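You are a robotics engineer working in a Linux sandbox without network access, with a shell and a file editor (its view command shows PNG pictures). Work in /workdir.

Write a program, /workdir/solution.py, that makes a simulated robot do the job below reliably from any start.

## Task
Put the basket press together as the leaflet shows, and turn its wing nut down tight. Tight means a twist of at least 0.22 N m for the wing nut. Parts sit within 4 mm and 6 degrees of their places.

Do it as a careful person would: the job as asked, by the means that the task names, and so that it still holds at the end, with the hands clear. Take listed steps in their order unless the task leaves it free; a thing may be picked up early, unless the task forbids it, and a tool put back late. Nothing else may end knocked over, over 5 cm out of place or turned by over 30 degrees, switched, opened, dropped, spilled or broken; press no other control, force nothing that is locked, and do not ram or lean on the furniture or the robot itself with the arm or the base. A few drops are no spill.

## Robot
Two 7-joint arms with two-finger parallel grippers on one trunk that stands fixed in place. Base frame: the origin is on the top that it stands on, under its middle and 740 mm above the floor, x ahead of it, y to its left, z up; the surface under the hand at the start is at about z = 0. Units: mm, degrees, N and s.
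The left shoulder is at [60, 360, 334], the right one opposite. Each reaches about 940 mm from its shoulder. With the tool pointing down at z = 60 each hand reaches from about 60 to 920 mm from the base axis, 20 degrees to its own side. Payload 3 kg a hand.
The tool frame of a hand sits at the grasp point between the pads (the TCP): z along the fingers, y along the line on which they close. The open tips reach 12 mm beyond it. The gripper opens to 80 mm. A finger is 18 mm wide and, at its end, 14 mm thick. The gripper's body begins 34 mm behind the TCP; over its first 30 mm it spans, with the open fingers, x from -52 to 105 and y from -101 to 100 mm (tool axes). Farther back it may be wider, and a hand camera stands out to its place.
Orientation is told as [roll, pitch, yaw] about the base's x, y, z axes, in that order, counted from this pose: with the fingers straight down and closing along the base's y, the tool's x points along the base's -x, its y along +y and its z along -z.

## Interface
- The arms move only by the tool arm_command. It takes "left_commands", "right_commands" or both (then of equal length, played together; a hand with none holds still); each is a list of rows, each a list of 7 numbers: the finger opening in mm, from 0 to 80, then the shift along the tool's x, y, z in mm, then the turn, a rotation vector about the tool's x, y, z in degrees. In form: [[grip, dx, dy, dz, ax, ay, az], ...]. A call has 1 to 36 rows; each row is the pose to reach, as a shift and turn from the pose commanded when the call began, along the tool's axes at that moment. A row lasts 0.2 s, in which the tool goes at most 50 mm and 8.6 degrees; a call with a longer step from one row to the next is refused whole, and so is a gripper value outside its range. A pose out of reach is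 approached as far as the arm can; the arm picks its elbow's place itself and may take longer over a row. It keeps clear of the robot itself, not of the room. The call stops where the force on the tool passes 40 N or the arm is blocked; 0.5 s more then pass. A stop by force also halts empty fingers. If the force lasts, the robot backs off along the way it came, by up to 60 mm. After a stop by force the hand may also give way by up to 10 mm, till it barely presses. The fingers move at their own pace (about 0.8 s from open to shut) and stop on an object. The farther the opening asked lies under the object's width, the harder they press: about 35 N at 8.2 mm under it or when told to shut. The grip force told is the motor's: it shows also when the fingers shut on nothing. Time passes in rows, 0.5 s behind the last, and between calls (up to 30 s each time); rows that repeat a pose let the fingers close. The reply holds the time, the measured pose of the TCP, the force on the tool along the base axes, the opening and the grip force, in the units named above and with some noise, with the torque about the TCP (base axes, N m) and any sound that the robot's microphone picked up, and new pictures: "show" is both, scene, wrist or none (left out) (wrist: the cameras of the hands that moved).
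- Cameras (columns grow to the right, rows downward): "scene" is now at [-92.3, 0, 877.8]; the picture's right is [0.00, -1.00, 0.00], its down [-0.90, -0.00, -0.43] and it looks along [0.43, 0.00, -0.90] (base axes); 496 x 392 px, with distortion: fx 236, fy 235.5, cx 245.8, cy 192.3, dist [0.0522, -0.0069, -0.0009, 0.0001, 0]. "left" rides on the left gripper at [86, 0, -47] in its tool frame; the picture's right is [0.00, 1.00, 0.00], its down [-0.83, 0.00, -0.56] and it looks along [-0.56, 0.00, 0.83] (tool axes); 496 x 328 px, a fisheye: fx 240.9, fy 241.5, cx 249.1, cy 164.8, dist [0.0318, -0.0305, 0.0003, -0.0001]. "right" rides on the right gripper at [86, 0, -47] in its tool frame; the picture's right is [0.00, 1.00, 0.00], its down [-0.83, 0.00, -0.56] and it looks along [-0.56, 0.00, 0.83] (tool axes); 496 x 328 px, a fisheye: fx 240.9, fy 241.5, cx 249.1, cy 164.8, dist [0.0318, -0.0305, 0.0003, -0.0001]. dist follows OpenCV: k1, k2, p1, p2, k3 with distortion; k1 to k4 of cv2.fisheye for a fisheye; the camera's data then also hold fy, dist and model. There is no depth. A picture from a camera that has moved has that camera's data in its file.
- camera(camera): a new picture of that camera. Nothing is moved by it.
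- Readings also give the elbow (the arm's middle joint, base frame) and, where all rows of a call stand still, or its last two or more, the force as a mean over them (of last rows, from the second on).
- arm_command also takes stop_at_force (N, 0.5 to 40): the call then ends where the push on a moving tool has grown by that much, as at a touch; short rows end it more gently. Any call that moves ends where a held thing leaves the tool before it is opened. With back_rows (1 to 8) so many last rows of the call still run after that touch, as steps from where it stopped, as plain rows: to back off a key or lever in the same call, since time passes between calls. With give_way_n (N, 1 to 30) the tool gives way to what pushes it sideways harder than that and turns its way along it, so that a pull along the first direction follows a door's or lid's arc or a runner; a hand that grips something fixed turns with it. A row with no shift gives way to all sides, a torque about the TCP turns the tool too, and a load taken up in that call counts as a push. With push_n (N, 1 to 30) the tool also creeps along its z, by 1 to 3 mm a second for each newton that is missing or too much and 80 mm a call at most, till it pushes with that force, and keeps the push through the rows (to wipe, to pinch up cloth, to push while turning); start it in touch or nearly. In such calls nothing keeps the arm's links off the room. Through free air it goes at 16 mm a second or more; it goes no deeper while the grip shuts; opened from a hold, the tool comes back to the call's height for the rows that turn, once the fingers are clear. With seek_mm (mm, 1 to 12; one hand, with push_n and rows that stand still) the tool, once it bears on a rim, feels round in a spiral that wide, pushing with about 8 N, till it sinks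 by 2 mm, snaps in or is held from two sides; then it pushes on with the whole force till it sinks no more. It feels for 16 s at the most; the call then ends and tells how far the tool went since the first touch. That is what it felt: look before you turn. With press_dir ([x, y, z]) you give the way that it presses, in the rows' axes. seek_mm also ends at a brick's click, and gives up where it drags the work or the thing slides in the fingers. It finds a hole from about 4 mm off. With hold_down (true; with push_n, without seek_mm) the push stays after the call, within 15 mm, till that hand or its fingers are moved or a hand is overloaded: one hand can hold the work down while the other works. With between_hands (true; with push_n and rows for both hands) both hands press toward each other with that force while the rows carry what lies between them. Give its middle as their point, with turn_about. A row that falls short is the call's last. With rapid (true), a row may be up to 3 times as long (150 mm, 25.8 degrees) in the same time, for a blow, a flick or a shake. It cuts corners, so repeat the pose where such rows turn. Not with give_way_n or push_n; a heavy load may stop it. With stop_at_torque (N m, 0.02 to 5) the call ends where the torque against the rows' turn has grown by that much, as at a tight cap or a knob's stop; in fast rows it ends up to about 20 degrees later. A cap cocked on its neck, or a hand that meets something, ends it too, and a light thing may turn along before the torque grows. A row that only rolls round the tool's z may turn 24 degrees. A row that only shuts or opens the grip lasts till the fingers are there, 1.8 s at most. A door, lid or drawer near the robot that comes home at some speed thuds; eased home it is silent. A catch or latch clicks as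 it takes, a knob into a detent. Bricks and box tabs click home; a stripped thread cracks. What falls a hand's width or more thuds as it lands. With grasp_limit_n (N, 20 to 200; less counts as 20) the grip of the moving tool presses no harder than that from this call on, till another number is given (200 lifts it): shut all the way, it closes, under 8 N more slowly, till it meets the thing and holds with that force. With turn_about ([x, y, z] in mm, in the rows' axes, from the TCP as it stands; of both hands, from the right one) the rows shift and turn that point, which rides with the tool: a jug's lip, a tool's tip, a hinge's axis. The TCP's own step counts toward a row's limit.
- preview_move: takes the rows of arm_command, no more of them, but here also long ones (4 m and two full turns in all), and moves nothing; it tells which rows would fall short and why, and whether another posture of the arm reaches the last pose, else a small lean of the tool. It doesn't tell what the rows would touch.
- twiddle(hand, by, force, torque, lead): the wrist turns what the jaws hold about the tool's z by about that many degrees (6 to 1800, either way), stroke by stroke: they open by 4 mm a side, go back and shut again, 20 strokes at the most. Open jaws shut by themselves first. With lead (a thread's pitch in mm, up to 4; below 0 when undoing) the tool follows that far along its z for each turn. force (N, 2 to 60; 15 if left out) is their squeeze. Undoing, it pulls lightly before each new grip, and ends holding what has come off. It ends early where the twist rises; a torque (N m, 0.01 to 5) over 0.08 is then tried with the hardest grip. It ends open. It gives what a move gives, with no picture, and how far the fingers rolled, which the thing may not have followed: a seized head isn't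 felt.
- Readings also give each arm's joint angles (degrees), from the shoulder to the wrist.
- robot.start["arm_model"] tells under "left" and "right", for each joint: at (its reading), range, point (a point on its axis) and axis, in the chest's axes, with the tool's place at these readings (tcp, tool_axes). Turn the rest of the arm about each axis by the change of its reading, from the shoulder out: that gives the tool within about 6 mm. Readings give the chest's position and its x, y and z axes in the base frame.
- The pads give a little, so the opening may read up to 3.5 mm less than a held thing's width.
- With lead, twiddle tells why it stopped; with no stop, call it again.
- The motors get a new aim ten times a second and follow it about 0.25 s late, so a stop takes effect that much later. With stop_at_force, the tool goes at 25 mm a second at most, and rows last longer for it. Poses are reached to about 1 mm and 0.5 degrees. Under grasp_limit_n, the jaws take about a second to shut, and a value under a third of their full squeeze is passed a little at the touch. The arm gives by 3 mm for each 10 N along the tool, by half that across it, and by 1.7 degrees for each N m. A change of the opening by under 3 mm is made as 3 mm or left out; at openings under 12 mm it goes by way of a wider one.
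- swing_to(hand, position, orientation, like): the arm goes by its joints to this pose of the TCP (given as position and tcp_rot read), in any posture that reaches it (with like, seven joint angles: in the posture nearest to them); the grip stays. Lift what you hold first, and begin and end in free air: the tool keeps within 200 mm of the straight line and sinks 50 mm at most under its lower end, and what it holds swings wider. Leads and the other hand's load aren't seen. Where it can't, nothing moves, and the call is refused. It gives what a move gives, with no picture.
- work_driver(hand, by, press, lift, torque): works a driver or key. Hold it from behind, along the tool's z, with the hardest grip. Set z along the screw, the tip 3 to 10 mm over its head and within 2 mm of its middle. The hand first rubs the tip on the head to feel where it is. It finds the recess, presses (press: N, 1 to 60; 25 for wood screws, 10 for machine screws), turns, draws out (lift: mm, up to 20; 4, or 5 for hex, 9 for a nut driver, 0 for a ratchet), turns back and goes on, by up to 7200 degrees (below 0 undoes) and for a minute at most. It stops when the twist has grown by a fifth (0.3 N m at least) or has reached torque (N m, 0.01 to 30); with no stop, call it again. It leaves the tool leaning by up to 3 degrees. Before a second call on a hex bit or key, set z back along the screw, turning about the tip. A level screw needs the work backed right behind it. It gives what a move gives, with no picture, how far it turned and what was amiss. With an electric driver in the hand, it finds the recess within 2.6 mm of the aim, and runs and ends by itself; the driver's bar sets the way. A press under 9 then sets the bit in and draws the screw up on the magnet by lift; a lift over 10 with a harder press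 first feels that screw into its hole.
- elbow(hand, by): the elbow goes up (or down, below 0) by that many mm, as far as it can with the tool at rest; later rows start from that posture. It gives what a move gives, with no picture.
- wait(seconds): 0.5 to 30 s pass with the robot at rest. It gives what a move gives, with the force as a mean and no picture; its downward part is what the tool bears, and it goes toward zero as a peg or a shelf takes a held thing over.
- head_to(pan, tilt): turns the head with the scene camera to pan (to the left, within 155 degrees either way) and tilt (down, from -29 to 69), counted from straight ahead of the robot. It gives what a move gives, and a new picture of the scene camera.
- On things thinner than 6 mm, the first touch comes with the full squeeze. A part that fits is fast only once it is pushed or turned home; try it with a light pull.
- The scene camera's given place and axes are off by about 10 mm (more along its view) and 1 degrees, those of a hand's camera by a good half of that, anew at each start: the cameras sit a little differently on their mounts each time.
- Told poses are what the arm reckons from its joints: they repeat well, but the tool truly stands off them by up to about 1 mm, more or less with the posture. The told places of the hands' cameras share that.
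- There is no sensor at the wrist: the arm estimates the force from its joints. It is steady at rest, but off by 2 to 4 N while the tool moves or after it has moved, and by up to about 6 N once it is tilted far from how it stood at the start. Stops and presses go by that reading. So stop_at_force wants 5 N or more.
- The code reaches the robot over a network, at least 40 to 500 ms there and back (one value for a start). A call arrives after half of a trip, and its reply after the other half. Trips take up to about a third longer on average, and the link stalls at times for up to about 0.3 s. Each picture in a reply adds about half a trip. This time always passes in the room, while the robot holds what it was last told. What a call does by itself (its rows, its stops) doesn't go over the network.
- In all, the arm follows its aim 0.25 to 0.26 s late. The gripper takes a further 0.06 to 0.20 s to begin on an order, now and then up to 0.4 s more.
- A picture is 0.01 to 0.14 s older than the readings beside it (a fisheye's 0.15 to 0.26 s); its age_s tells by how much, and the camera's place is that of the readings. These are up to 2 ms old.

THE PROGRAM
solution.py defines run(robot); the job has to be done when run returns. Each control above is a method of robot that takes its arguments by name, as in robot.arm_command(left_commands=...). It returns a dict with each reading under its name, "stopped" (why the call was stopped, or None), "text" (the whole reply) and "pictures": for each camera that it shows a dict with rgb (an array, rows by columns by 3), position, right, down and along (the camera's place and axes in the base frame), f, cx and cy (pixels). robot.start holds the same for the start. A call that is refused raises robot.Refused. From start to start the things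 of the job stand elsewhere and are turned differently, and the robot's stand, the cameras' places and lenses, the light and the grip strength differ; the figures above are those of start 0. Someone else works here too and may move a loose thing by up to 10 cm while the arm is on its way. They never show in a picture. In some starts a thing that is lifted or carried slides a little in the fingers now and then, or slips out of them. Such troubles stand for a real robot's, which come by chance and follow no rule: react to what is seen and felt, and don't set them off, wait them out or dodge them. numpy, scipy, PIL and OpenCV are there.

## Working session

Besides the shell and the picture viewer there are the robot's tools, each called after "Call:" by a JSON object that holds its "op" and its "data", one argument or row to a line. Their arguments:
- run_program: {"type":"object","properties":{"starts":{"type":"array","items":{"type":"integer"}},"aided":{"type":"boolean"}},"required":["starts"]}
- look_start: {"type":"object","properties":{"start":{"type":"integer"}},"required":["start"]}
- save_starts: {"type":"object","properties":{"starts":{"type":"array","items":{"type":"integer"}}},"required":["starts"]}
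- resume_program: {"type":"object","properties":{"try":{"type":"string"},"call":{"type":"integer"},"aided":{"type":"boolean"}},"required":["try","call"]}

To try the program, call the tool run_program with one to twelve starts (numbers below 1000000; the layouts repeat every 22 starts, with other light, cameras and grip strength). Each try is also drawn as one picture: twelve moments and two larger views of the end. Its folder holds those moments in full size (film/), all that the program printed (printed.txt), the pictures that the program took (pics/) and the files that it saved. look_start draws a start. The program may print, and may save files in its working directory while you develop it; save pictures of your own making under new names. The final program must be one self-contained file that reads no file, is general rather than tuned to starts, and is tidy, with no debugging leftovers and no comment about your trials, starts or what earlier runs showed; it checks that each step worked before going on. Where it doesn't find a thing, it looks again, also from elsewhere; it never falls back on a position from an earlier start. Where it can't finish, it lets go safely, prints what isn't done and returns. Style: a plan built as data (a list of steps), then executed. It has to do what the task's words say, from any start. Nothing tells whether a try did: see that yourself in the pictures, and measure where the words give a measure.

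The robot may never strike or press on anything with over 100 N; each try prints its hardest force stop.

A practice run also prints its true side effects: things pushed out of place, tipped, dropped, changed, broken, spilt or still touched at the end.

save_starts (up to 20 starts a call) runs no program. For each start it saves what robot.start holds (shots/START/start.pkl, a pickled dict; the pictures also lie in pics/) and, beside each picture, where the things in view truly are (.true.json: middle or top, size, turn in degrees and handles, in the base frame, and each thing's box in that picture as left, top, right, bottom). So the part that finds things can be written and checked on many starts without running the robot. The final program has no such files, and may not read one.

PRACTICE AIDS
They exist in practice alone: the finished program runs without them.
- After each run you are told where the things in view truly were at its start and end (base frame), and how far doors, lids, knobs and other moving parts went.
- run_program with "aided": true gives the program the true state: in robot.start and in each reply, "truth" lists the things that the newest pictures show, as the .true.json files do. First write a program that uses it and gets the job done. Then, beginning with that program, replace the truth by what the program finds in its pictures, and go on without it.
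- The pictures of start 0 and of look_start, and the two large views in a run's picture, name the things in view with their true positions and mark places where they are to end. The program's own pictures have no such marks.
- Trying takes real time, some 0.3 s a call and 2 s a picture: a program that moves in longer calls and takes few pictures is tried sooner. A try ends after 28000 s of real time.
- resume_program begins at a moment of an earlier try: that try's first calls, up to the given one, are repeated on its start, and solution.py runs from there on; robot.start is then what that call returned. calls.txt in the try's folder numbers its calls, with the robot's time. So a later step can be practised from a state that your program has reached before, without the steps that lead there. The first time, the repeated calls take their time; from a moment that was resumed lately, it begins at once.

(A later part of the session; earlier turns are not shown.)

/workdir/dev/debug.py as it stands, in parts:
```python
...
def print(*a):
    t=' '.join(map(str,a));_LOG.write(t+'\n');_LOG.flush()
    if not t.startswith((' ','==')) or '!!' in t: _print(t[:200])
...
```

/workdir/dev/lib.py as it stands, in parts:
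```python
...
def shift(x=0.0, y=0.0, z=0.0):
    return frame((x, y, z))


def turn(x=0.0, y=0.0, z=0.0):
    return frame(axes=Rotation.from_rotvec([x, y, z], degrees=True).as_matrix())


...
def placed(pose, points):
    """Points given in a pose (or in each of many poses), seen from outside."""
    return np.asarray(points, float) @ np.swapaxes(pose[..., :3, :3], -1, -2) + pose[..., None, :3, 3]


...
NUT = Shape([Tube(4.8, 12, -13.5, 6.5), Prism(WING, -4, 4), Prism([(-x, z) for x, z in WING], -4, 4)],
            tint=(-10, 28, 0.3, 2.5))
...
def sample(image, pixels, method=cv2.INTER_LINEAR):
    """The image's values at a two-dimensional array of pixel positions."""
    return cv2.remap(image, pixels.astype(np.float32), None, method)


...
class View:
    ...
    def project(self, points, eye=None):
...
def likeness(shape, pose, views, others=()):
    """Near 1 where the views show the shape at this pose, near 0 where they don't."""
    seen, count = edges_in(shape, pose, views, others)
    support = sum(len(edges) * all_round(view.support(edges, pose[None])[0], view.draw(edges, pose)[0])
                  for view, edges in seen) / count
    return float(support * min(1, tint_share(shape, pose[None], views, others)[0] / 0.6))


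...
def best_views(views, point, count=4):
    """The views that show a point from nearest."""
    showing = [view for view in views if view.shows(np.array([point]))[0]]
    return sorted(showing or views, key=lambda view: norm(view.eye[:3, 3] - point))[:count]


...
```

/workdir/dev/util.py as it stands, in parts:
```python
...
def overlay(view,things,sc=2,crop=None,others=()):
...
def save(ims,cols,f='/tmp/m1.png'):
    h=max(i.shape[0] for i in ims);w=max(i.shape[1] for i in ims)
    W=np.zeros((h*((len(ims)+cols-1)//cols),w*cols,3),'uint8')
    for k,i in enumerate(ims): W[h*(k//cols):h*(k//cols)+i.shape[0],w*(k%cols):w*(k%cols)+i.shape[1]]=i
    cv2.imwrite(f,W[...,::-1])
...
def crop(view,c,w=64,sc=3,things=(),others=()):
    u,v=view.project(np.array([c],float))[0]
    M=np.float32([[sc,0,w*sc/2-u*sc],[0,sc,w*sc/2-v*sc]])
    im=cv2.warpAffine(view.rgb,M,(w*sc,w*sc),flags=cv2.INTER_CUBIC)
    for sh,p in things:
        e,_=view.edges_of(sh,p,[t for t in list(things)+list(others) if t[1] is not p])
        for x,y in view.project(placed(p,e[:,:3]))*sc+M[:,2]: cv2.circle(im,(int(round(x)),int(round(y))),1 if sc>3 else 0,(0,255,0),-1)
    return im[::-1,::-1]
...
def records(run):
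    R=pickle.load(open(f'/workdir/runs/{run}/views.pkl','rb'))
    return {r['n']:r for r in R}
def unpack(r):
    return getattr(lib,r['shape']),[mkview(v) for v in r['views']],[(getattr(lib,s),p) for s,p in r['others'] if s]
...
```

```bash
cd /workdir/runs && for s in 2; do echo "=== $s"; sed -n '/== plate/,$p' 014_start$s/log.txt | cut -c1-230; done; tail -4 014_start2/calls.txt | cut -c1-600; tail -3 014_start17/calls.txt | cut -c1-600
```

```text
=== 2
== plate after call 77 clock 127.7
  #17 inspect PLATE 0.77 at [ 175.2 -155.3   20. ] tilt 10.5  err [-1.8  0.7 -1. ] true tilt 11
  plan plate (2.0, 'right', 'grip', 0, 'to', [235.0, 38.0, 45.0]) 0.9s
  #18 take PLATE 0.83 at [ 175.8 -155.5   20.9] tilt 10.5 d [-0.2  0.5 -0.5  0.  -0.  -0. ] err [-1.2  0.5 -0.1] true tilt 11
    c91 r {'stop_at_force': 8} p[172.6, -154.8, 37.1] f[3.4, 1.4, 1.6] t[-0.16, 0.23, -0.04] w47.9  
    c92 r {} p[172.9, -156.1, 37.1] f[3.3, 1.8, 0.8] t[-0.23, 0.28, 0.01] w31.2  
  #19 check_hold PLATE 0.72 at [ 182.6 -146.5   56.4] tilt 10.1 d [-0.5 -0.4 -1.5  0.3  0.3  0.1] err [-0.4 -0.5 -1.6] true tilt 10
  #20 check_hold PLATE 0.64 at [235.4  37.8 186.7] tilt 0.4 d [-0.  -0.1  0.1 -0.1  0.  -0. ] err [-0.6 -0.2 -1.3] true tilt 0
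  #21 aim PRESS 0.78 at [234.9  38.6  -0. ] tilt 0.0 d [ 0.1  0.2 -0.   0.   0.  -0.2] 
  #22 check_hold PLATE 0.67 at [234.8  38.9 178.6] tilt 0.2 d [-0. -0.  0. -0. -0. -0.] err [-0.2 -0.1 -1.4] true tilt 1
  #23 aim PRESS 0.78 at [233.5  39.1  -0.2] tilt 0.0 d [-1.   1.2 -0.2  0.   0.  -0.2] 
  #24 check_hold PLATE 0.71 at [233.6  39.3 178.1] tilt 0.2 d [ 0. -0.  0. -0.  0. -0.] err [-0.4 -0.7 -1.9] true tilt 1
  #25 aim PRESS 0.76 at [233.4  39.   -0.3] tilt 0.1 d [-0.1 -0.1 -0.3  0.   0.  -0.1] 
    c106 r {'stop_at_force': 10} p[234.8, 38.4, 175.8] f[3.8, -2.6, 0.7] t[-0.33, 0.16, 0.01] w31.2  
  #26 check_hold PLATE 0.62 at [233.9  39.5 187.9] tilt 0.2 d [ 0. -0. -0. -0. -0.  0.] err [-1.1  0.5 -2.1] true tilt 0
  #27 aim PRESS 0.75 at [233.2  39.3  -0.3] tilt 0.1 d [-0.   0.4 -0.3  0.1  0.   0.1] 
  #28 check_hold PLATE 0.65 at [232.6  39.4 178.3] tilt 0.2 d [ 0. -0.  0. -0. -0. -0.] err [-0.4 -0.6 -1.7] true tilt 0
  #29 aim PRESS 0.75 at [233.6  38.7  -0.3] tilt 0.1 d [ 0.1 -0.8 -0.3  0.1  0.   0. ] 
  #30 check_hold PLATE 0.68 at [233.6  39.7 178.2] tilt 0.2 d [-0.  0. -0. -0. -0. -0.] err [-0.4 -0.3 -1.8] true tilt 0
  #31 aim PRESS 0.77 at [233.2  39.2  -0.4] tilt 0.1 d [-0.1  0.6 -0.4  0.   0.1 -0. ] 
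    c114 r {'stop_at_force': 10} p[234.4, 38.9, 181.0] f[3.0, -2.4, 0.1] t[-0.18, 0.05, -0.08] w31.2 stopped in row 14 (right hand): the force on the tool changed by as mu 
    c115 r {'stop_at_force': 10} p[234.4, 38.3, 180.6] f[3.9, -2.1, -0.5] t[-0.22, 0.25, -0.12] w31.2 stopped in row 4 (right hand): the force on the tool changed by as muc 
  #32 check_hold PLATE 0.66 at [233.9  39.7 193.1] tilt 0.1 d [ 0.   0.   0.  -0.  -0.2  0. ] err [-0.1 -0.3 -1.9] true tilt 1
  #33 aim PRESS 0.74 at [233.5  39.4  -0.5] tilt 0.1 d [ 0.3  0.  -0.5  0.   0.   0. ] 
  #34 check_hold PLATE 0.68 at [233.6  39.5 177.9] tilt 0.1 d [-0. -0.  0. -0. -0. -0.] err [-0.4 -0.5 -2.1] true tilt 1
  #35 aim PRESS 0.75 at [233.4  39.2  -0.3] tilt 0.0 d [-0.2 -0.2 -0.3  0.   0.  -0.1] 
    c121 r {'stop_at_force': 10} p[234.8, 39.9, 182.0] f[2.2, 0.4, 0.5] t[-0.11, 0.14, -0.1] w31.2 stopped in row 12 (right hand): the force on the tool changed by as mu 
    c122 r {'stop_at_force': 10} p[237.0, 40.3, 180.6] f[2.7, -0.2, 0.6] t[0.01, 0.07, -0.08] w30.8 stopped in row 6 (right hand): the force on the tool changed by as muc 
    c123 r {'stop_at_force': 10} p[237.1, 39.5, 175.8] f[5.9, -1.8, 1.4] t[-0.08, -0.02, 0.14] w30.8  
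  #36 check_hold PLATE 0.64 at [235.1  40.2 188.6] tilt 1.8 d [-0.8  0.1  0.7  0.1  1.6 -0. ] err [ 0.1  0.2 -1.4] true tilt 6
  #37 aim PRESS 0.69 at [233.6  39.2  -0.2] tilt 0.0 d [ 0.1 -0.1 -0.2  0.  -0.   0.1] 
  #38 check_hold PLATE 0.63 at [234.1  39.4 178.9] tilt 0.1 d [-0.2 -0.1  0.5 -0.   0.   0. ] err [-0.9  0.4 -1.1] true tilt 4
  #39 aim PRESS 0.83 at [233.5  39.1  -0.3] tilt 0.1 d [-0.1 -0.  -0.3  0.   0.  -0. ] 
    c129 r {'stop_at_force': 10} p[233.1, 38.6, 181.2] f[1.9, 0.8, -0.5] t[-0.04, 0.33, -0.22] w30.8 stopped in row 13 (right hand): the force on the tool changed by as mu 
    c130 r {'stop_at_force': 10} p[233.3, 38.3, 180.2] f[4.4, -2.1, 0.2] t[-0.16, 0.38, -0.28] w30.8 stopped in row 4 (right hand): the force on the tool changed by as muc 
  #40 check_hold PLATE 0.55 at [232.4  38.9 193.6] tilt 1.2 d [ 1.   0.  -0.3 -0.1 -1.2  0. ] err [-0.6 -0.1 -1.4] true tilt 2
  #41 aim PRESS 0.80 at [233.3  39.3  -0.3] tilt 0.0 d [-0.   0.3 -0.3  0.   0.  -0.1] 
  #42 check_hold PLATE 0.63 at [233.6  39.9 177.6] tilt 0.2 d [ 0.1 -0.1 -0.4 -0.1 -0.  -0. ] err [-0.4 -0.1 -1.4] true tilt 1
  #43 aim PRESS 0.80 at [233.4  39.2  -0.3] tilt 0.1 d [ 0.  -0.2 -0.3  0.1  0.   0.2] 
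    c136 r {'stop_at_force': 10} p[233.6, 39.8, 182.4] f[2.6, 0.5, 0.5] t[-0.21, 0.09, -0.03] w30.8 stopped in row 13 (right hand): the force on the tool changed by as mu 
    c137 r {'stop_at_force': 10} p[233.3, 40.0, 182.7] f[3.0, 1.0, 1.9] t[-0.21, 0.07, -0.11] w30.8 stopped in row 3 (right hand): the force on the tool changed by as muc 
  #44 check_hold PLATE 0.66 at [232.2  40.4 185.6] tilt 0.2 d [ 0.   0.  -0.1 -0.  -0.3  0. ] err [-0.8 -0.6 -1.4] true tilt 1
  #45 aim PRESS 0.76 at [233.   39.   -0.4] tilt 0.1 d [-0.4  0.  -0.4  0.1  0.  -0. ] 
  #46 check_hold PLATE 0.70 at [233.2  39.4 177.9] tilt 0.4 d [ 0.  -0.  -0.1 -0.  -0.   0. ] err [-0.8 -0.6 -2.1] true tilt 1
  #47 aim PRESS 0.78 at [233.5  38.7  -0.5] tilt 0.1 d [ 0.3 -0.4 -0.5  0.   0.  -0.1] 
    c143 r {'stop_at_force': 10} p[234.2, 36.9, 175.6] f[0.6, 0.3, 0.1] t[-0.09, 0.4, -0.05] w30.8  
    c144 r {'stop_at_force': 10} p[234.5, 37.1, 62.0] f[0.9, 1.8, -1.5] t[-0.22, 0.33, 0.08] w30.8  
    c148 r {'stop_at_force': 10} p[233.8, 39.2, 75.0] f[2.7, 1.9, 1.0] t[-0.09, 0.29, -0.14] w17.5 stopped in row 10 (right hand): the force on the tool changed by as mu 
    c149 r {'stop_at_force': 10} p[233.9, 39.2, 75.0] f[3.1, 1.4, 1.1] t[-0.07, 0.34, -0.19] w17.5 stopped in row 5 (right hand): the force on the tool changed by as muc 
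  PUSHED plate 0.2
== block after call 151 clock 270.6
  #48 inspect BLOCK 0.70 at [ 529.2 -243.6   17.9] tilt 90.4  err [-1.8  0.4 -0.1] true tilt 90
  plan block (4.2, 'right', 'grip', 5, 'to', [234.0, 39.0, 95.0]) 2.0s
  #49 take BLOCK 0.63 at [ 528.7 -244.6   18.4] tilt 90.4 d [ 0.6 -0.9 -0.5  0.2 -0.   0. ] err [-2.3 -0.6  0.4] true tilt 90
    c167 r {'stop_at_force': 8} p[513.8, -245.0, 19.4] f[1.2, 0.5, -1.5] t[-0.02, -0.07, -0.01] w54.0  
    c168 r {} p[513.9, -245.0, 19.4] f[1.6, 0.0, -0.8] t[0.04, 0.04, 0.01] w36.5  
  #50 check_hold BLOCK 0.58 at [ 525.8 -245.7   57. ] tilt 90.6 d [-1.  -0.8 -1.4  0.2 -1.   0. ] err [-1.2 -0.7 -0. ] true tilt 90
  #51 check_hold BLOCK 0.73 at [231.3  37.9 225.5] tilt 1.2 d [ 0.1  0.  -0.3 -0.  -0.2  0. ] err [-0.7 -0.1 -0.5] true tilt 179
  #52 aim PRESS 0.05 at [233.5  39.2   0.2] tilt 0.0 d [ 0.2  0.4  0.2 -0.  -0.  -0. ] 
  #53 check_hold BLOCK 0.75 at [233.   39.7 199. ] tilt 0.4 d [-0.   0.  -0.2  0.  -0.  -0. ] err [-1.  -0.3 -1. ] true tilt 179
  #54 aim PRESS 0.05 at [233.1  39.7   0.2] tilt 0.0 d [-0.1  0.6  0.2  0.  -0.   0. ] 
    c181 r {'stop_at_force': 10} p[235.5, 40.4, 203.6] f[2.7, 0.4, -0.7] t[-0.19, 0.2, -0.08] w36.5 stopped in row 12 (right hand): the force on the tool changed by as mu 
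    c182 r {'stop_at_force': 10} p[235.5, 39.9, 203.7] f[1.2, 1.5, -0.5] t[-0.2, 0.21, -0.09] w36.5 stopped in row 4 (right hand): the force on the tool changed by as muc 
  #55 check_hold BLOCK 0.79 at [232.6  39.6 226.2] tilt 0.5 d [-0.  0. -0.  0.  0. -0.] err [-1.4 -0.4 -0.8] true tilt 179
  #56 aim PRESS 0.01 at [232.7  39.9   0.2] tilt 0.0 d [-0.2  0.4  0.2 -0.   0.  -0.1] 
  #57 check_hold BLOCK 0.79 at [231.5  39.4 198.3] tilt 0.0 d [-0.   0.  -0.1  0.  -0.  -0. ] err [-1.5 -0.6 -0.7] true tilt 179
  #58 aim PRESS 0.04 at [232.6  39.7   0.1] tilt 0.0 d [-0.2 -0.1  0.1  0.   0.   0. ] 
    c188 r {'stop_at_force': 10} p[236.1, 38.8, 195.7] f[5.6, -1.8, -0.7] t[-0.2, 0.16, 0.13] w36.5  
  #59 check_hold BLOCK 0.80 at [231.8  39.5 228.2] tilt 0.3 d [ 0.   0.   0.   0.  -0.2 -0. ] err [-1.2 -0.5 -0.8] true tilt 179
  #60 aim PRESS 0.03 at [232.5  39.8   0.1] tilt 0.0 d [-0.   0.1  0.1  0.   0.  -0.1] 
  #61 check_hold BLOCK 0.76 at [232.1  39.5 198.2] tilt 0.3 d [ 0.  0.  0. -0. -0. -0.] err [-0.9 -0.5 -0.8] true tilt 179
  #62 aim PRESS 0.06 at [232.8  39.7  -0. ] tilt 0.0 d [ 0.2 -0.3 -0.  -0.   0.  -0.1] 
    c194 r {'stop_at_force': 10} p[237.5, 39.0, 195.3] f[0.3, -2.5, 0.0] t[-0.41, 0.29, 0.01] w36.5  
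    c195 r {'stop_at_force': 10} p[237.2, 38.5, 144.6] f[-0.6, -3.3, -1.1] t[-0.05, 0.35, -0.12] w36.5 stopped in row 15 (right hand): the force on the tool changed by as mu 
    c196 r {'stop_at_force': 10} p[237.3, 38.3, 126.3] f[2.3, 1.8, -2.4] t[-0.06, 0.28, -0.01] w36.5 stopped in row 7 (right hand): the force on the tool changed by as muc 
    c197 r {'stop_at_force': 10} p[237.1, 38.3, 114.5] f[1.4, 1.2, -0.9] t[-0.14, 0.15, -0.08] w36.5 stopped in row 5 (right hand): the force on the tool changed by as muc 
    c198 r {'stop_at_force': 10} p[237.2, 38.4, 112.8] f[2.0, 0.1, -1.4] t[-0.08, 0.19, -0.19] w36.5 stopped in row 2 (right hand): the force on the tool changed by as muc 
    c202 r {'stop_at_force': 10} p[232.7, 40.6, 141.4] f[1.3, 1.0, -1.6] t[-0.15, 0.29, 0.03] w18.2 stopped in row 11 (right hand): the force on the tool changed by as mu 
    c203 r {'stop_at_force': 10} p[233.1, 40.2, 141.4] f[1.8, 2.1, -0.4] t[-0.19, 0.24, 0.05] w18.2 stopped in row 4 (right hand): the force on the tool changed by as muc 
  PUSHED block -0.2
== collar after call 205 clock 355.1
  #63 inspect COLLAR 0.52 at [ 355.5 -377.8   11. ] tilt 30.7  err [-1.5  0.2 -1. ] true tilt 29
  plan collar (2.7, 'right', 'grip', 0, 'to', [233.0, 40.0, 135.0]) 0.5s
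  #64 take COLLAR 0.81 at [ 355.2 -377.5   12.2] tilt 30.8 d [-0.3  0.1 -0.3  0.  -0.  -0. ] err [-1.8  0.5  0.2] true tilt 29
    c222 r {'stop_at_force': 8} p[355.1, -382.3, 19.7] f[-0.2, -1.0, -1.3] t[0.1, -0.09, 0.02] w47.9  
    c223 r {} p[355.1, -382.4, 19.7] f[-0.1, -1.1, -1.2] t[0.1, -0.09, 0.02] w31.2  
  #65 check_hold COLLAR 0.49 at [ 353.5 -385.9   49.5] tilt 30.5 d [ 0.1  0.1  0.1 -0.  -0.2 -0. ] err [-1.5  1.1  0.5] true tilt 28
  #66 check_hold COLLAR 0.71 at [231.6  44.4 197.5] tilt 1.6 d [ 2.5 -0.3 -1.3  0.  -1.2  0. ] err [-0.4  3.4 -1.5] true tilt 3
  #67 aim PRESS 0.89 at [234.4  38.6  -0.7] tilt 0.3 d [ 0.9 -1.7 -0.7 -0.   0.3  0.7] 
  #68 check_hold COLLAR 0.63 at [234.9  41.  167.9] tilt 0.6 d [ 0.1 -0.1 -0.  -0.   0.  -0. ] err [-0.1  3.  -2.1] true tilt 1
  #69 aim PRESS 0.88 at [234.7  38.7  -0.6] tilt 0.3 d [ 0.2 -0.  -0.6  0.   0.3 -0. ] 
    c234 r {'stop_at_force': 10} p[235.9, 37.0, 158.0] f[1.7, 0.2, -2.0] t[0.01, 0.18, -0.09] w31.2  
    c235 r {'stop_at_force': 10} p[235.8, 37.1, 146.1] f[-0.1, 0.7, -0.8] t[-0.18, -0.06, 0.06] w31.2  
    c239 r {'stop_at_force': 10} p[235.5, 39.8, 152.3] f[0.2, -0.3, -1.1] t[0.03, 0.04, 0.22] w18.2 stopped in row 12 (right hand): the force on the tool changed by as mu 
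    c240 r {'stop_at_force': 10} p[235.7, 39.8, 152.3] f[0.4, 0.4, 0.1] t[-0.02, 0.04, 0.21] w18.2 stopped in row 5 (right hand): the force on the tool changed by as muc 
  PUSHED collar 0.1
== nut after call 242 clock 415.9
  #70 inspect NUT 0.61 at [ 242.8 -364.3   24.1] tilt 1.7  err [-1.2  0.7  0.1] true tilt 0
  plan nut (11.3, 'right', 'grip', 3, 'to', [235.0, 39.0, 153.0]) 1.6s
  #71 take NUT 0.66 at [ 243.  -363.5   23.7] tilt 0.0 d [ 0.8 -0.3 -0.5  0.  -0.  -0. ] err [-1.   1.5 -0.3] true tilt 0
    c257 r {'stop_at_force': 8} p[242.7, -363.6, 31.4] f[1.2, -1.6, -1.0] t[0.02, 0.19, 0.07] w73.7  
    c258 r {} p[242.7, -363.5, 31.4] f[1.1, -1.7, -1.2] t[0.07, 0.19, 0.06] w57.8  
  #72 check_hold NUT 0.60 at [ 240.2 -362.2   61.9] tilt 0.3 d [ 0.1  1.  -2.2  0.2  0.1 -0.2] err [-3.8  1.8 -2.1] true tilt 1
  REFUSED swing_to it found no way there; nothing moved
FAILED Trouble('the right arm may not go on: it found no way there; nothing moved') ['run:1375', 'bring:1166', 'go:864', 'travel:852']
== end after call 261 clock 445.9
real 745s cpu 90s calls 261
258 442.4 s arm_command
259 444.7 s arm_command
260 444.8 s camera
261 445.9 s swing_to
178 328.1 s swing_to
179 328.2 s camera
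180 329.2 s swing_to
```

```bash
cd /workdir/runs && for s in 9; do echo "=== $s"; sed -n '/== plate/,$p' 014_start$s/log.txt | cut -c1-200 | head -70; done; echo; sed -n '/== nut/,$p' 014_start0/log.txt | cut -c1-200 | head -20; grep NUT 014_start0/log.txt | head -2
```

```text
=== 9
== plate after call 76 clock 132.1
  #17 inspect PLATE 0.26 at [ 138.1 -218.    22.2] tilt 46.7  err [ 6.1 15.   7.2] true tilt 0
While looking for the plate: no clear way for the right arm
While looking for the plate: no clear way for the right arm
  #18 locate PLATE 0.82 at [ 133.6 -234.3   15.5] tilt 1.1  err [ 1.6 -1.3  0.5] true tilt 0
     others [([144, -243, 37], 0.25), ([170, -276, 34], 0.09)]
  #19 inspect PLATE 0.75 at [ 132.4 -234.2   16.4] tilt 0.4  err [ 0.4 -1.2  1.4] true tilt 0
  plan plate (2.1, 'right', 'grip', 0, 'to', [309.0, -8.0, 45.0]) 0.9s
  #20 take PLATE 0.89 at [ 132.  -234.4   15.9] tilt 0.1 d [ 0.4 -0.1 -0.6  0.1  0.   0. ] err [ 0.  -1.4  0.9] true tilt 0
    c118 r {'stop_at_force': 8} p[131.5, -234.4, 31.5] f[0.2, 1.5, 1.9] t[0.08, -0.05, 0.17] w48.1  
    c119 r {} p[132.2, -234.6, 31.6] f[-0.2, 1.2, 2.1] t[0.07, -0.05, 0.11] w30.3  
  #21 check_hold PLATE 0.50 at [ 140.9 -226.4   49.9] tilt 0.5 d [ 0.4 -0.2 -1.  -0.1 -0.5 -0. ] err [-0.1 -1.4 -0.1] true tilt 0
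  #22 check_hold PLATE 0.42 at [310.1  -7.8 187.9] tilt 0.6 d [ 0.1 -0.1 -0.4 -0.1 -0.  -0. ] err [-0.9 -0.8 -0.1] true tilt 0
  #23 aim PRESS 0.52 at [309.9  -8.1   0.1] tilt 0.0 d [-0.4 -0.7  0.1 -0.   0.  -0.2] 
  #24 check_hold PLATE 0.44 at [310.1  -8.8 179.2] tilt 0.1 d [-0.   0.  -0.2 -0.   0.  -0. ] err [-0.9 -0.8  0.2] true tilt 1
  #25 aim PRESS 0.51 at [309.   -8.2   0.2] tilt 0.0 d [-0.3  0.9  0.2 -0.   0.  -0.2] 
    c132 r {'stop_at_force': 10} p[307.9, -8.3, 176.3] f[0.5, 4.0, 0.1] t[0.11, 0.1, 0.41] w30.3  
    c133 r {'stop_at_force': 10} p[308.3, -8.1, 63.2] f[-0.7, 5.4, -0.2] t[0.07, 0.15, 0.28] w30.3  
    c137 r {'stop_at_force': 10} p[308.6, -7.8, 75.5] f[0.6, 0.3, 0.7] t[0.15, 0.07, 0.12] w18.5 stopped in row 9 (right hand): the force on the tool changed by as muc 
    c138 r {'stop_at_force': 10} p[309.3, -8.3, 75.3] f[0.7, 1.2, 0.6] t[0.09, 0.15, 0.22] w18.5 stopped in row 4 (right hand): the force on the tool changed by as muc 
  PUSHED plate 0.5
== block after call 140 clock 253.5
  #26 inspect BLOCK 0.61 at [ 417.  -465.6   19.6] tilt 89.9  err [ 0.  -1.6  1.6] true tilt 90
  plan block (4.3, 'right', 'grip', 5, 'to', [309.0, -8.0, 95.0]) 2.3s
  #27 take BLOCK 0.60 at [ 418.  -466.8   18.8] tilt 89.7 d [ 0.8 -1.  -1.2  0.2 -0.2  0. ] err [ 1.  -2.8  0.8] true tilt 90
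    c158 r {'stop_at_force': 8} p[418.3, -482.1, 19.2] f[1.0, -0.2, 0.3] t[-0.05, -0.03, 0.19] w53.6  
    c159 r {} p[418.4, -481.5, 19.3] f[0.6, 0.8, 1.8] t[-0.07, 0.1, 0.1] w36.6  
  #28 check_hold BLOCK 0.86 at [ 419.5 -470.7   53.9] tilt 86.6 d [-3.2 -1.3 -2.7 -1.3  3.6  0.5] err [ 2.5 -1.7 -3.1] true tilt 90
  #29 check_hold BLOCK 0.69 at [305.6  -5.7 227.8] tilt 5.0 d [-0.7  0.1 -0.1  0.   0.7  0. ] err [-2.4  2.3  0.8] true tilt 1
  #30 aim PRESS 0.12 at [309.3  -8.5   0.6] tilt 0.0 d [-0.2 -0.4  0.6  0.   0.   0.1] 
  #31 check_hold BLOCK 0.89 at [310.7  -9.7 200.4] tilt 0.5 d [ 0.1  0.1 -0.2  0.   0.  -0. ] err [-2.3  1.3  0.4] true tilt 5
  #32 aim PRESS 0.13 at [309.3  -8.    0.8] tilt 0.0 d [ 0.5  0.1  0.8  0.  -0.   0.1] 
  #33 check_hold BLOCK 0.87 at [310.1  -7.7 199.8] tilt 0.3 d [-0.   0.  -0.2  0.  -0.   0. ] err [-1.9  2.3 -0.2] true tilt 4
  #34 aim PRESS 0.12 at [309.5  -8.1   0.7] tilt 0.0 d [-0.1 -0.2  0.7 -0.   0.  -0. ] 
    c172 r {'stop_at_force': 10} p[312.4, -9.6, 207.9] f[3.4, 1.1, 0.6] t[0.23, 0.17, 0.54] w36.6 stopped in row 11 (right hand): the force on the tool changed by as mu 
    c173 r {'stop_at_force': 10} p[312.4, -9.9, 207.9] f[2.8, 0.9, 0.8] t[0.18, 0.14, 0.45] w36.6 stopped in row 4 (right hand): the force on the tool changed by as muc 
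  #35 check_hold BLOCK 0.78 at [310.4  -7.9 221. ] tilt 0.1 d [-0.1 -0.  -0.1  0.  -0.1 -0. ] err [-2.6  2.1  1. ] true tilt 4
  #36 aim PRESS 0.13 at [309.3  -8.1   0.6] tilt 0.0 d [-0.1  0.2  0.6 -0.   0.  -0. ] 
  #37 check_hold BLOCK 0.89 at [310.6  -8.1 200.3] tilt 0.4 d [-0.   0.  -0.2  0.   0.  -0. ] err [-2.4  1.9  0.3] true tilt 4
  #38 aim PRESS 0.13 at [309.4  -8.    0.4] tilt 0.0 d [ 0.1 -0.1  0.4 -0.   0.   0.1] 
    c179 r {'stop_at_force': 10} p[312.1, -9.7, 207.8] f[2.4, -0.6, 1.0] t[0.05, -0.03, 0.5] w36.6 stopped in row 10 (right hand): the force on the tool changed by as mu 
    c180 r {'stop_at_force': 10} p[312.2, -9.8, 207.8] f[2.0, -0.1, 1.1] t[-0.03, -0.02, 0.31] w36.6 stopped in row 4 (right hand): the force on the tool changed by as muc 
  #39 check_hold BLOCK 0.77 at [310.1  -8.7 220.2] tilt 0.2 d [-0.1 -0.   0.1  0.   0.3  0. ] err [-2.9  2.3  0.2] true tilt 4
  #40 aim PRESS 0.14 at [309.4  -8.1   0.6] tilt 0.0 d [-0.1 -0.   0.6 -0.  -0.   0.1] 
  #41 check_hold BLOCK 0.86 at [309.9  -8.1 200.6] tilt 0.3 d [ 0.1  0.  -0.1  0.  -0.   0. ] err [-2.1  1.9  0.6] true tilt 4
  #42 aim PRESS 0.12 at [309.3  -8.    0.6] tilt 0.0 d [ 0.1  0.2  0.6  0.   0.  -0.2] 
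    c186 r {'stop_at_force': 10} p[313.3, -10.4, 207.9] f[2.1, 1.9, -0.2] t[0.16, -0.09, 0.48] w36.6 stopped in row 11 (right hand): the force on the tool changed by as mu 
    c187 r {'stop_at_force': 10} p[313.4, -10.5, 207.9] f[2.3, 2.3, 0.2] t[0.14, -0.08, 0.44] w36.6 stopped in row 4 (right hand): the force on the tool changed by as muc 
  #43 check_hold BLOCK 0.84 at [311.5  -8.9 220.1] tilt 0.5 d [ 0.2  0.  -0.   0.  -0.4 -0. ] err [-2.5  2.1  0.1] true tilt 5
  #44 aim PRESS 0.13 at [309.6  -8.3   0.6] tilt 0.0 d [-0.2 -0.4  0.6  0.  -0.  -0. ] 
  #45 check_hold BLOCK 0.88 at [310.6  -8.7 200.6] tilt 0.3 d [-0.1  0.  -0.1  0.   0.  -0. ] err [-2.4  2.3 -0.4] true tilt 4
  #46 aim PRESS 0.13 at [308.9  -8.    0.8] tilt 0.0 d [ 0.2  0.8  0.8 -0.   0.  -0. ] 
    c193 r {'stop_at_force': 10} p[310.9, -9.0, 207.9] f[2.7, 2.2, 0.5] t[0.0, -0.14, 0.52] w36.6 stopped in row 11 (right hand): the force on the tool changed by as mu 
    c194 r {'stop_at_force': 10} p[310.4, -8.0, 207.8] f[2.4, 2.1, 0.3] t[0.03, -0.12, 0.67] w36.6 stopped in row 4 (right hand): the force on the tool changed by as muc 
  #47 check_hold BLOCK 0.84 at [309.4  -7.1 230.1] tilt 0.4 d [ 0.1 -0.   0.  -0.  -0.   0. ] err [-1.6  1.9  0.1] true tilt 4
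  #48 aim PRESS 0.14 at [309.7  -8.2   0.6] tilt 0.0 d [-0.1 -0.8  0.6  0.  -0.   0.2] 
  #49 check_hold BLOCK 0.85 at [310.   -8.3 200.8] tilt 0.2 d [-0.  0. -0.  0.  0. -0.] err [-2.   1.7 -0.2] true tilt 4
  #50 aim PRESS 0.11 at [309.6  -8.4   0.8] tilt 0.0 d [-0.3  0.   0.8 -0.  -0.   0.2] 
    c200 r {'stop_at_force': 10} p[313.4, -9.1, 207.8] f[2.2, 1.4, 0.9] t[0.16, -0.03, 0.3] w36.6 stopped in row 11 (right hand): the force on the tool changed by as mu 
    c201 r {'stop_at_force': 10} p[313.2, -9.4, 207.8] f[2.7, 1.1, 0.6] t[0.22, -0.15, 0.39] w36.6 stopped in row 4 (right hand): the force on the tool changed by as muc 
  #51 check_hold BLOCK 0.79 at [311.6  -7.6 230.5] tilt 0.2 d [ 0.1 -0.   0.   0.  -0.1 -0. ] err [-2.4  2.4  0.5] true tilt 4
  #52 aim PRESS 0.15 at [309.1  -8.    0.8] tilt 0.0 d [ 0.4  0.6  0.8 -0.  -0.   0.1] 
  #53 check_hold BLOCK 0.87 at [309.4  -7.6 200. ] tilt 0.3 d [-0.   0.  -0.1  0.   0.  -0. ] err [-2.6  2.4  0. ] true tilt 4
  #54 aim PRESS 0.12 at [309.1  -7.7   0.7] tilt 0.0 d [ 0.2  0.   0.7 -0.  -0.  -0. ] 
    c207 r {'stop_at_force': 10} p[311.5, -10.4, 207.6] f[2.5, 1.4, 0.7] t[-0.02, 0.24, 0.6] w36.6 stopped in row 12 (right hand): the force on the tool changed by as mu 
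    c208 r {'stop_at_force': 10} p[311.2, -10.5, 207.6] f[1.8, 1.9, 0.3] t[0.12, 0.08, 0.54] w36.6 stopped in row 4 (right hand): the force on the tool changed by as muc 
FAILED Trouble('the block does not go in') ['run:1374', 'fit:1273', 'insert:1214']
== end after call 209 clock 351.6
real 614s cpu 88s calls 209

== nut after call 181 clock 392.5
     others []
  #38 locate NUT 0.14 at [314.2 -72.5  39.3] tilt 28.0  err [133.2 318.5  15.3] true tilt 0
     others []
While looking for the nut: no clear way for the right arm
  #39 locate NUT 0.27 at [ 179.5 -390.8   21.1] tilt 80.1  err [-1.5  0.2 -2.9] true tilt 0
     others []
     others []
     others []
     others []
  #40 locate NUT 0.19 at [308.7  40.2  44.3] tilt 48.2  err [127.7 431.2  20.3] true tilt 0
  #41 locate NUT 0.21 at [ 196.  -408.5   29. ] tilt 125.3  err [ 15.  -17.5   5. ] true tilt 0
     others []
     others []
  #42 locate NUT 0.15 at [310.4  41.   41.8] tilt 39.7  err [129.4 432.   17.8] true tilt 0
While looking for the nut: no clear way for the left arm
     others []
     others []
     others []
     others []
  #14 find_fittings NUT 0.18 at [ 179.4 -390.6   18.3] tilt 88.2  err [-1.6  0.4 -5.7] true tilt 0
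  #38 locate NUT 0.14 at [314.2 -72.5  39.3] tilt 28.0  err [133.2 318.5  15.3] true tilt 0
```

```bash
cd /workdir/dev && cat > /tmp/a.py <<'E'
from util import *
R=records('014_start0')
ims=[]
for n in (14,39,41):
    sh,V,oth=unpack(R[n])
    for v in best_views(V,np.array([181,-391,24.]),3):
        ims.append(crop(v,(181,-391,24),70,4))
        p=shift(181,-391,24)@turn(z=-78)
        px=v.project(placed(p,NUT.core))[None]
        print(n,np.percentile(sample(v.hue,px),[10,50,90]),np.percentile(sample(v.saturation,px),[10,50,90]),likeness(NUT,p,[v]))
save(ims,5)
E
OMP_NUM_THREADS=1 PYTHONPATH=$PYTHONPATH:/workdir/dev python3 /tmp/a.py
```

```text
14 [ 6.55  8.86 17.25] [0.66 0.94 1.33] 0.24405235478166185
14 [-7.84  8.93 28.39] [0.63 1.06 1.2 ] 0.17075305509746994
14 [ 7.93 10.03 22.64] [0.68 1.12 1.37] 0.10053369973901553
39 [ 8.4  10.15 19.  ] [1.18 1.37 1.53] 0.46584491247969967
39 [ 7.37  9.05 15.18] [0.65 0.95 1.1 ] 0.32353181884386567
39 [ 7.47  9.38 18.  ] [0.76 1.1  1.4 ] 0.4237703667031741
41 [ 7.12 10.05 42.8 ] [0.29 1.05 1.2 ] 0.33978319813920044
41 [ 0.2  10.56 34.42] [0.64 1.06 1.28] 0.3221888024654987
41 [ 4.48 10.24 20.47] [0.69 0.89 1.2 ] 0.26481860556723547
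```

View /tmp/m1.png

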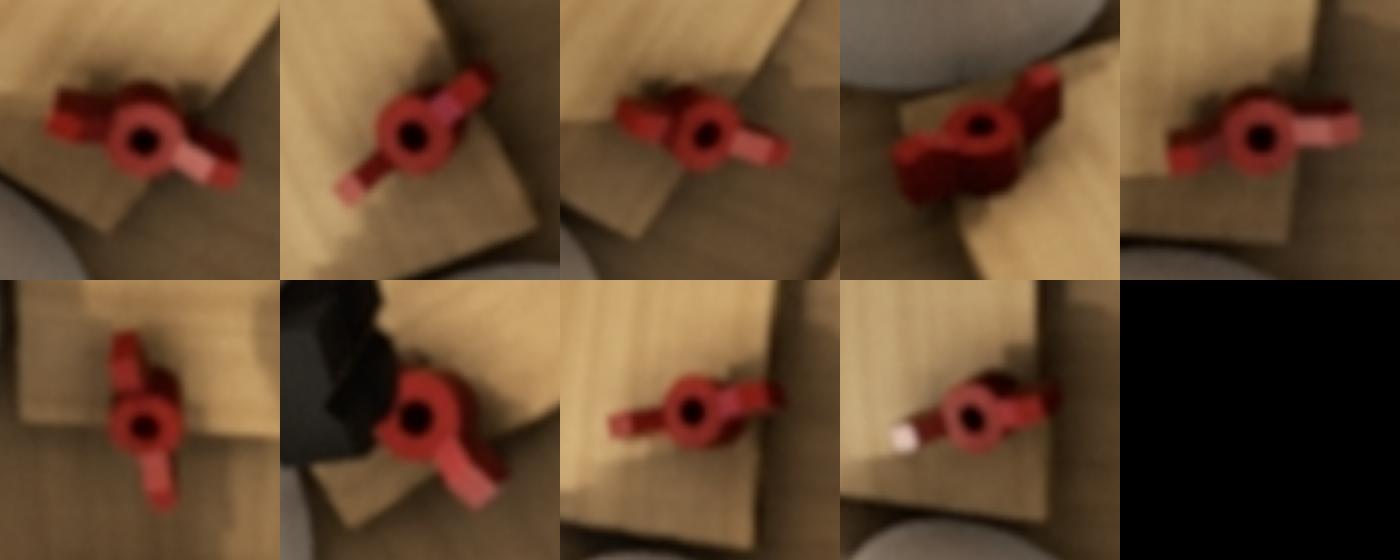

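```bash
cd /workdir/dev && cat > /tmp/a.py <<'E'
from util import *
R=records('014_start2');R9=records('014_start9')
ims=[]
for r in (R[21],R[23],R[67],R9[28]):
    sh,V,oth=unpack(r)
    ims.append(overlay(V[0],[(sh,r['pose'])],sc=2,others=oth))
save(ims,2)
E
OMP_NUM_THREADS=1 PYTHONPATH=$PYTHONPATH:/workdir/dev python3 /tmp/a.py; head -30 ../runs/014_start2/log.txt | cut -c1-200
```

```text
  #1 find_press PRESS 0.86 at [233.8  37.5  -3.4] tilt 0.1  
  #2 find_press LEAFLET 0.55 at [604.1  54.5   1.1] tilt 0.0  
  #3 calibrate PRESS 0.84 at [235.2  37.4  -1. ] tilt 0.2 d [ 1.1 -0.8  2.4 -0.   0.1 -0.1] 
  #4 calibrate PRESS 0.87 at [235.4  37.2   0.1] tilt 0.2 d [ 0.1 -0.3  1.2 -0.1 -0.   0.2] 
  #5 look_over BOARD 0.51 at [341.1 345.7  -0.5] tilt 0.0  
  #6 find_staves STAVE 0.61 at [428.8 434.3  52.2] tilt 0.1  err [-0.2 -0.7 -0.8] true tilt 0
     others [([309, 431, 52], 0.56), ([312, 315, 52], 0.54), ([432, 318, 52], 0.54), ([311, 373, 52], 0.54), ([430, 376, 53], 0.52), ([433, 261, 52], 0.51), ([314, 258, 52], 0.47), ([306, 402, 52], 0.
  #7 calibrate PRESS 0.77 at [234.   38.1  -1.6] tilt 0.1 d [-0.8  1.5 -1.8  0.1 -0.1  0.2] 
  #8 calibrate PRESS 0.84 at [234.9  38.3  -0.3] tilt 0.1 d [ 0.9 -0.2  1.3  0.  -0.2  0.2] 
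  #9 look_over BOARD 0.55 at [ 342.1 -250.7   -0.1] tilt 0.0  
  #10 find_fittings GLASS 0.66 at [ 310.5 -533.5   -2.3] tilt 0.0  
     others [([312, -654, -5], 0.62), ([123, -609, -1], 0.24)]
  #11 find_fittings HOLDER 0.69 at [ 225.5 -493.1   -0.2] tilt 0.0  
     others [([226, -614, -1], 0.6), ([138, -545, -2], 0.26)]
  #12 find_fittings PLATE 0.72 at [ 174.5 -155.6   24.3] tilt 10.3  err [-2.5  0.4  3.3] true tilt 11
  #13 find_fittings COLLAR 0.60 at [ 354.4 -377.3   11.3] tilt 28.4  err [-2.6  0.7 -0.7] true tilt 29
  #14 find_fittings NUT 0.54 at [ 241.5 -363.2   23. ] tilt 1.3  err [-2.5  1.8 -1. ] true tilt 0
  #15 find_fittings HOOP 0.80 at [ 362.2 -186.    16.9] tilt 1.5  err [-3.8  2.  -0.1] true tilt 0
     others [([79, -364, 27], 0.13), ([91, -359, 27], 0.12)]
  #16 find_fittings BLOCK 0.40 at [ 527.2 -242.8   20.3] tilt 89.6  err [-3.8  1.2  2.3] true tilt 90
     others [([224, -463, 12], 0.28), ([369, -175, 22], 0.25)]
== plate after call 77 clock 127.7
  #17 inspect PLATE 0.77 at [ 175.2 -155.3   20. ] tilt 10.5  err [-1.8  0.7 -1. ] true tilt 11
  plan plate (2.0, 'right', 'grip', 0, 'to', [235.0, 38.0, 45.0]) 0.9s
  #18 take PLATE 0.83 at [ 175.8 -155.5   20.9] tilt 10.5 d [-0.2  0.5 -0.5  0.  -0.  -0. ] err [-1.2  0.5 -0.1] true tilt 11
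    c91 r {'stop_at_force': 8} p[172.6, -154.8, 37.1] f[3.4, 1.4, 1.6] t[-0.16, 0.23, -0.04] w47.9  
    c92 r {} p[172.9, -156.1, 37.1] f[3.3, 1.8, 0.8] t[-0.23, 0.28, 0.01] w31.2  
  #19 check_hold PLATE 0.72 at [ 182.6 -146.5   56.4] tilt 10.1 d [-0.5 -0.4 -1.5  0.3  0.3  0.1] err [-0.4 -0.5 -1.6] true tilt 10
  #20 check_hold PLATE 0.64 at [235.4  37.8 186.7] tilt 0.4 d [-0.  -0.1  0.1 -0.1  0.  -0. ] err [-0.6 -0.2 -1.3] true tilt 0
  #21 aim PRESS 0.78 at [234.9  38.6  -0. ] tilt 0.0 d [ 0.1  0.2 -0.   0.   0.  -0.2] 
```

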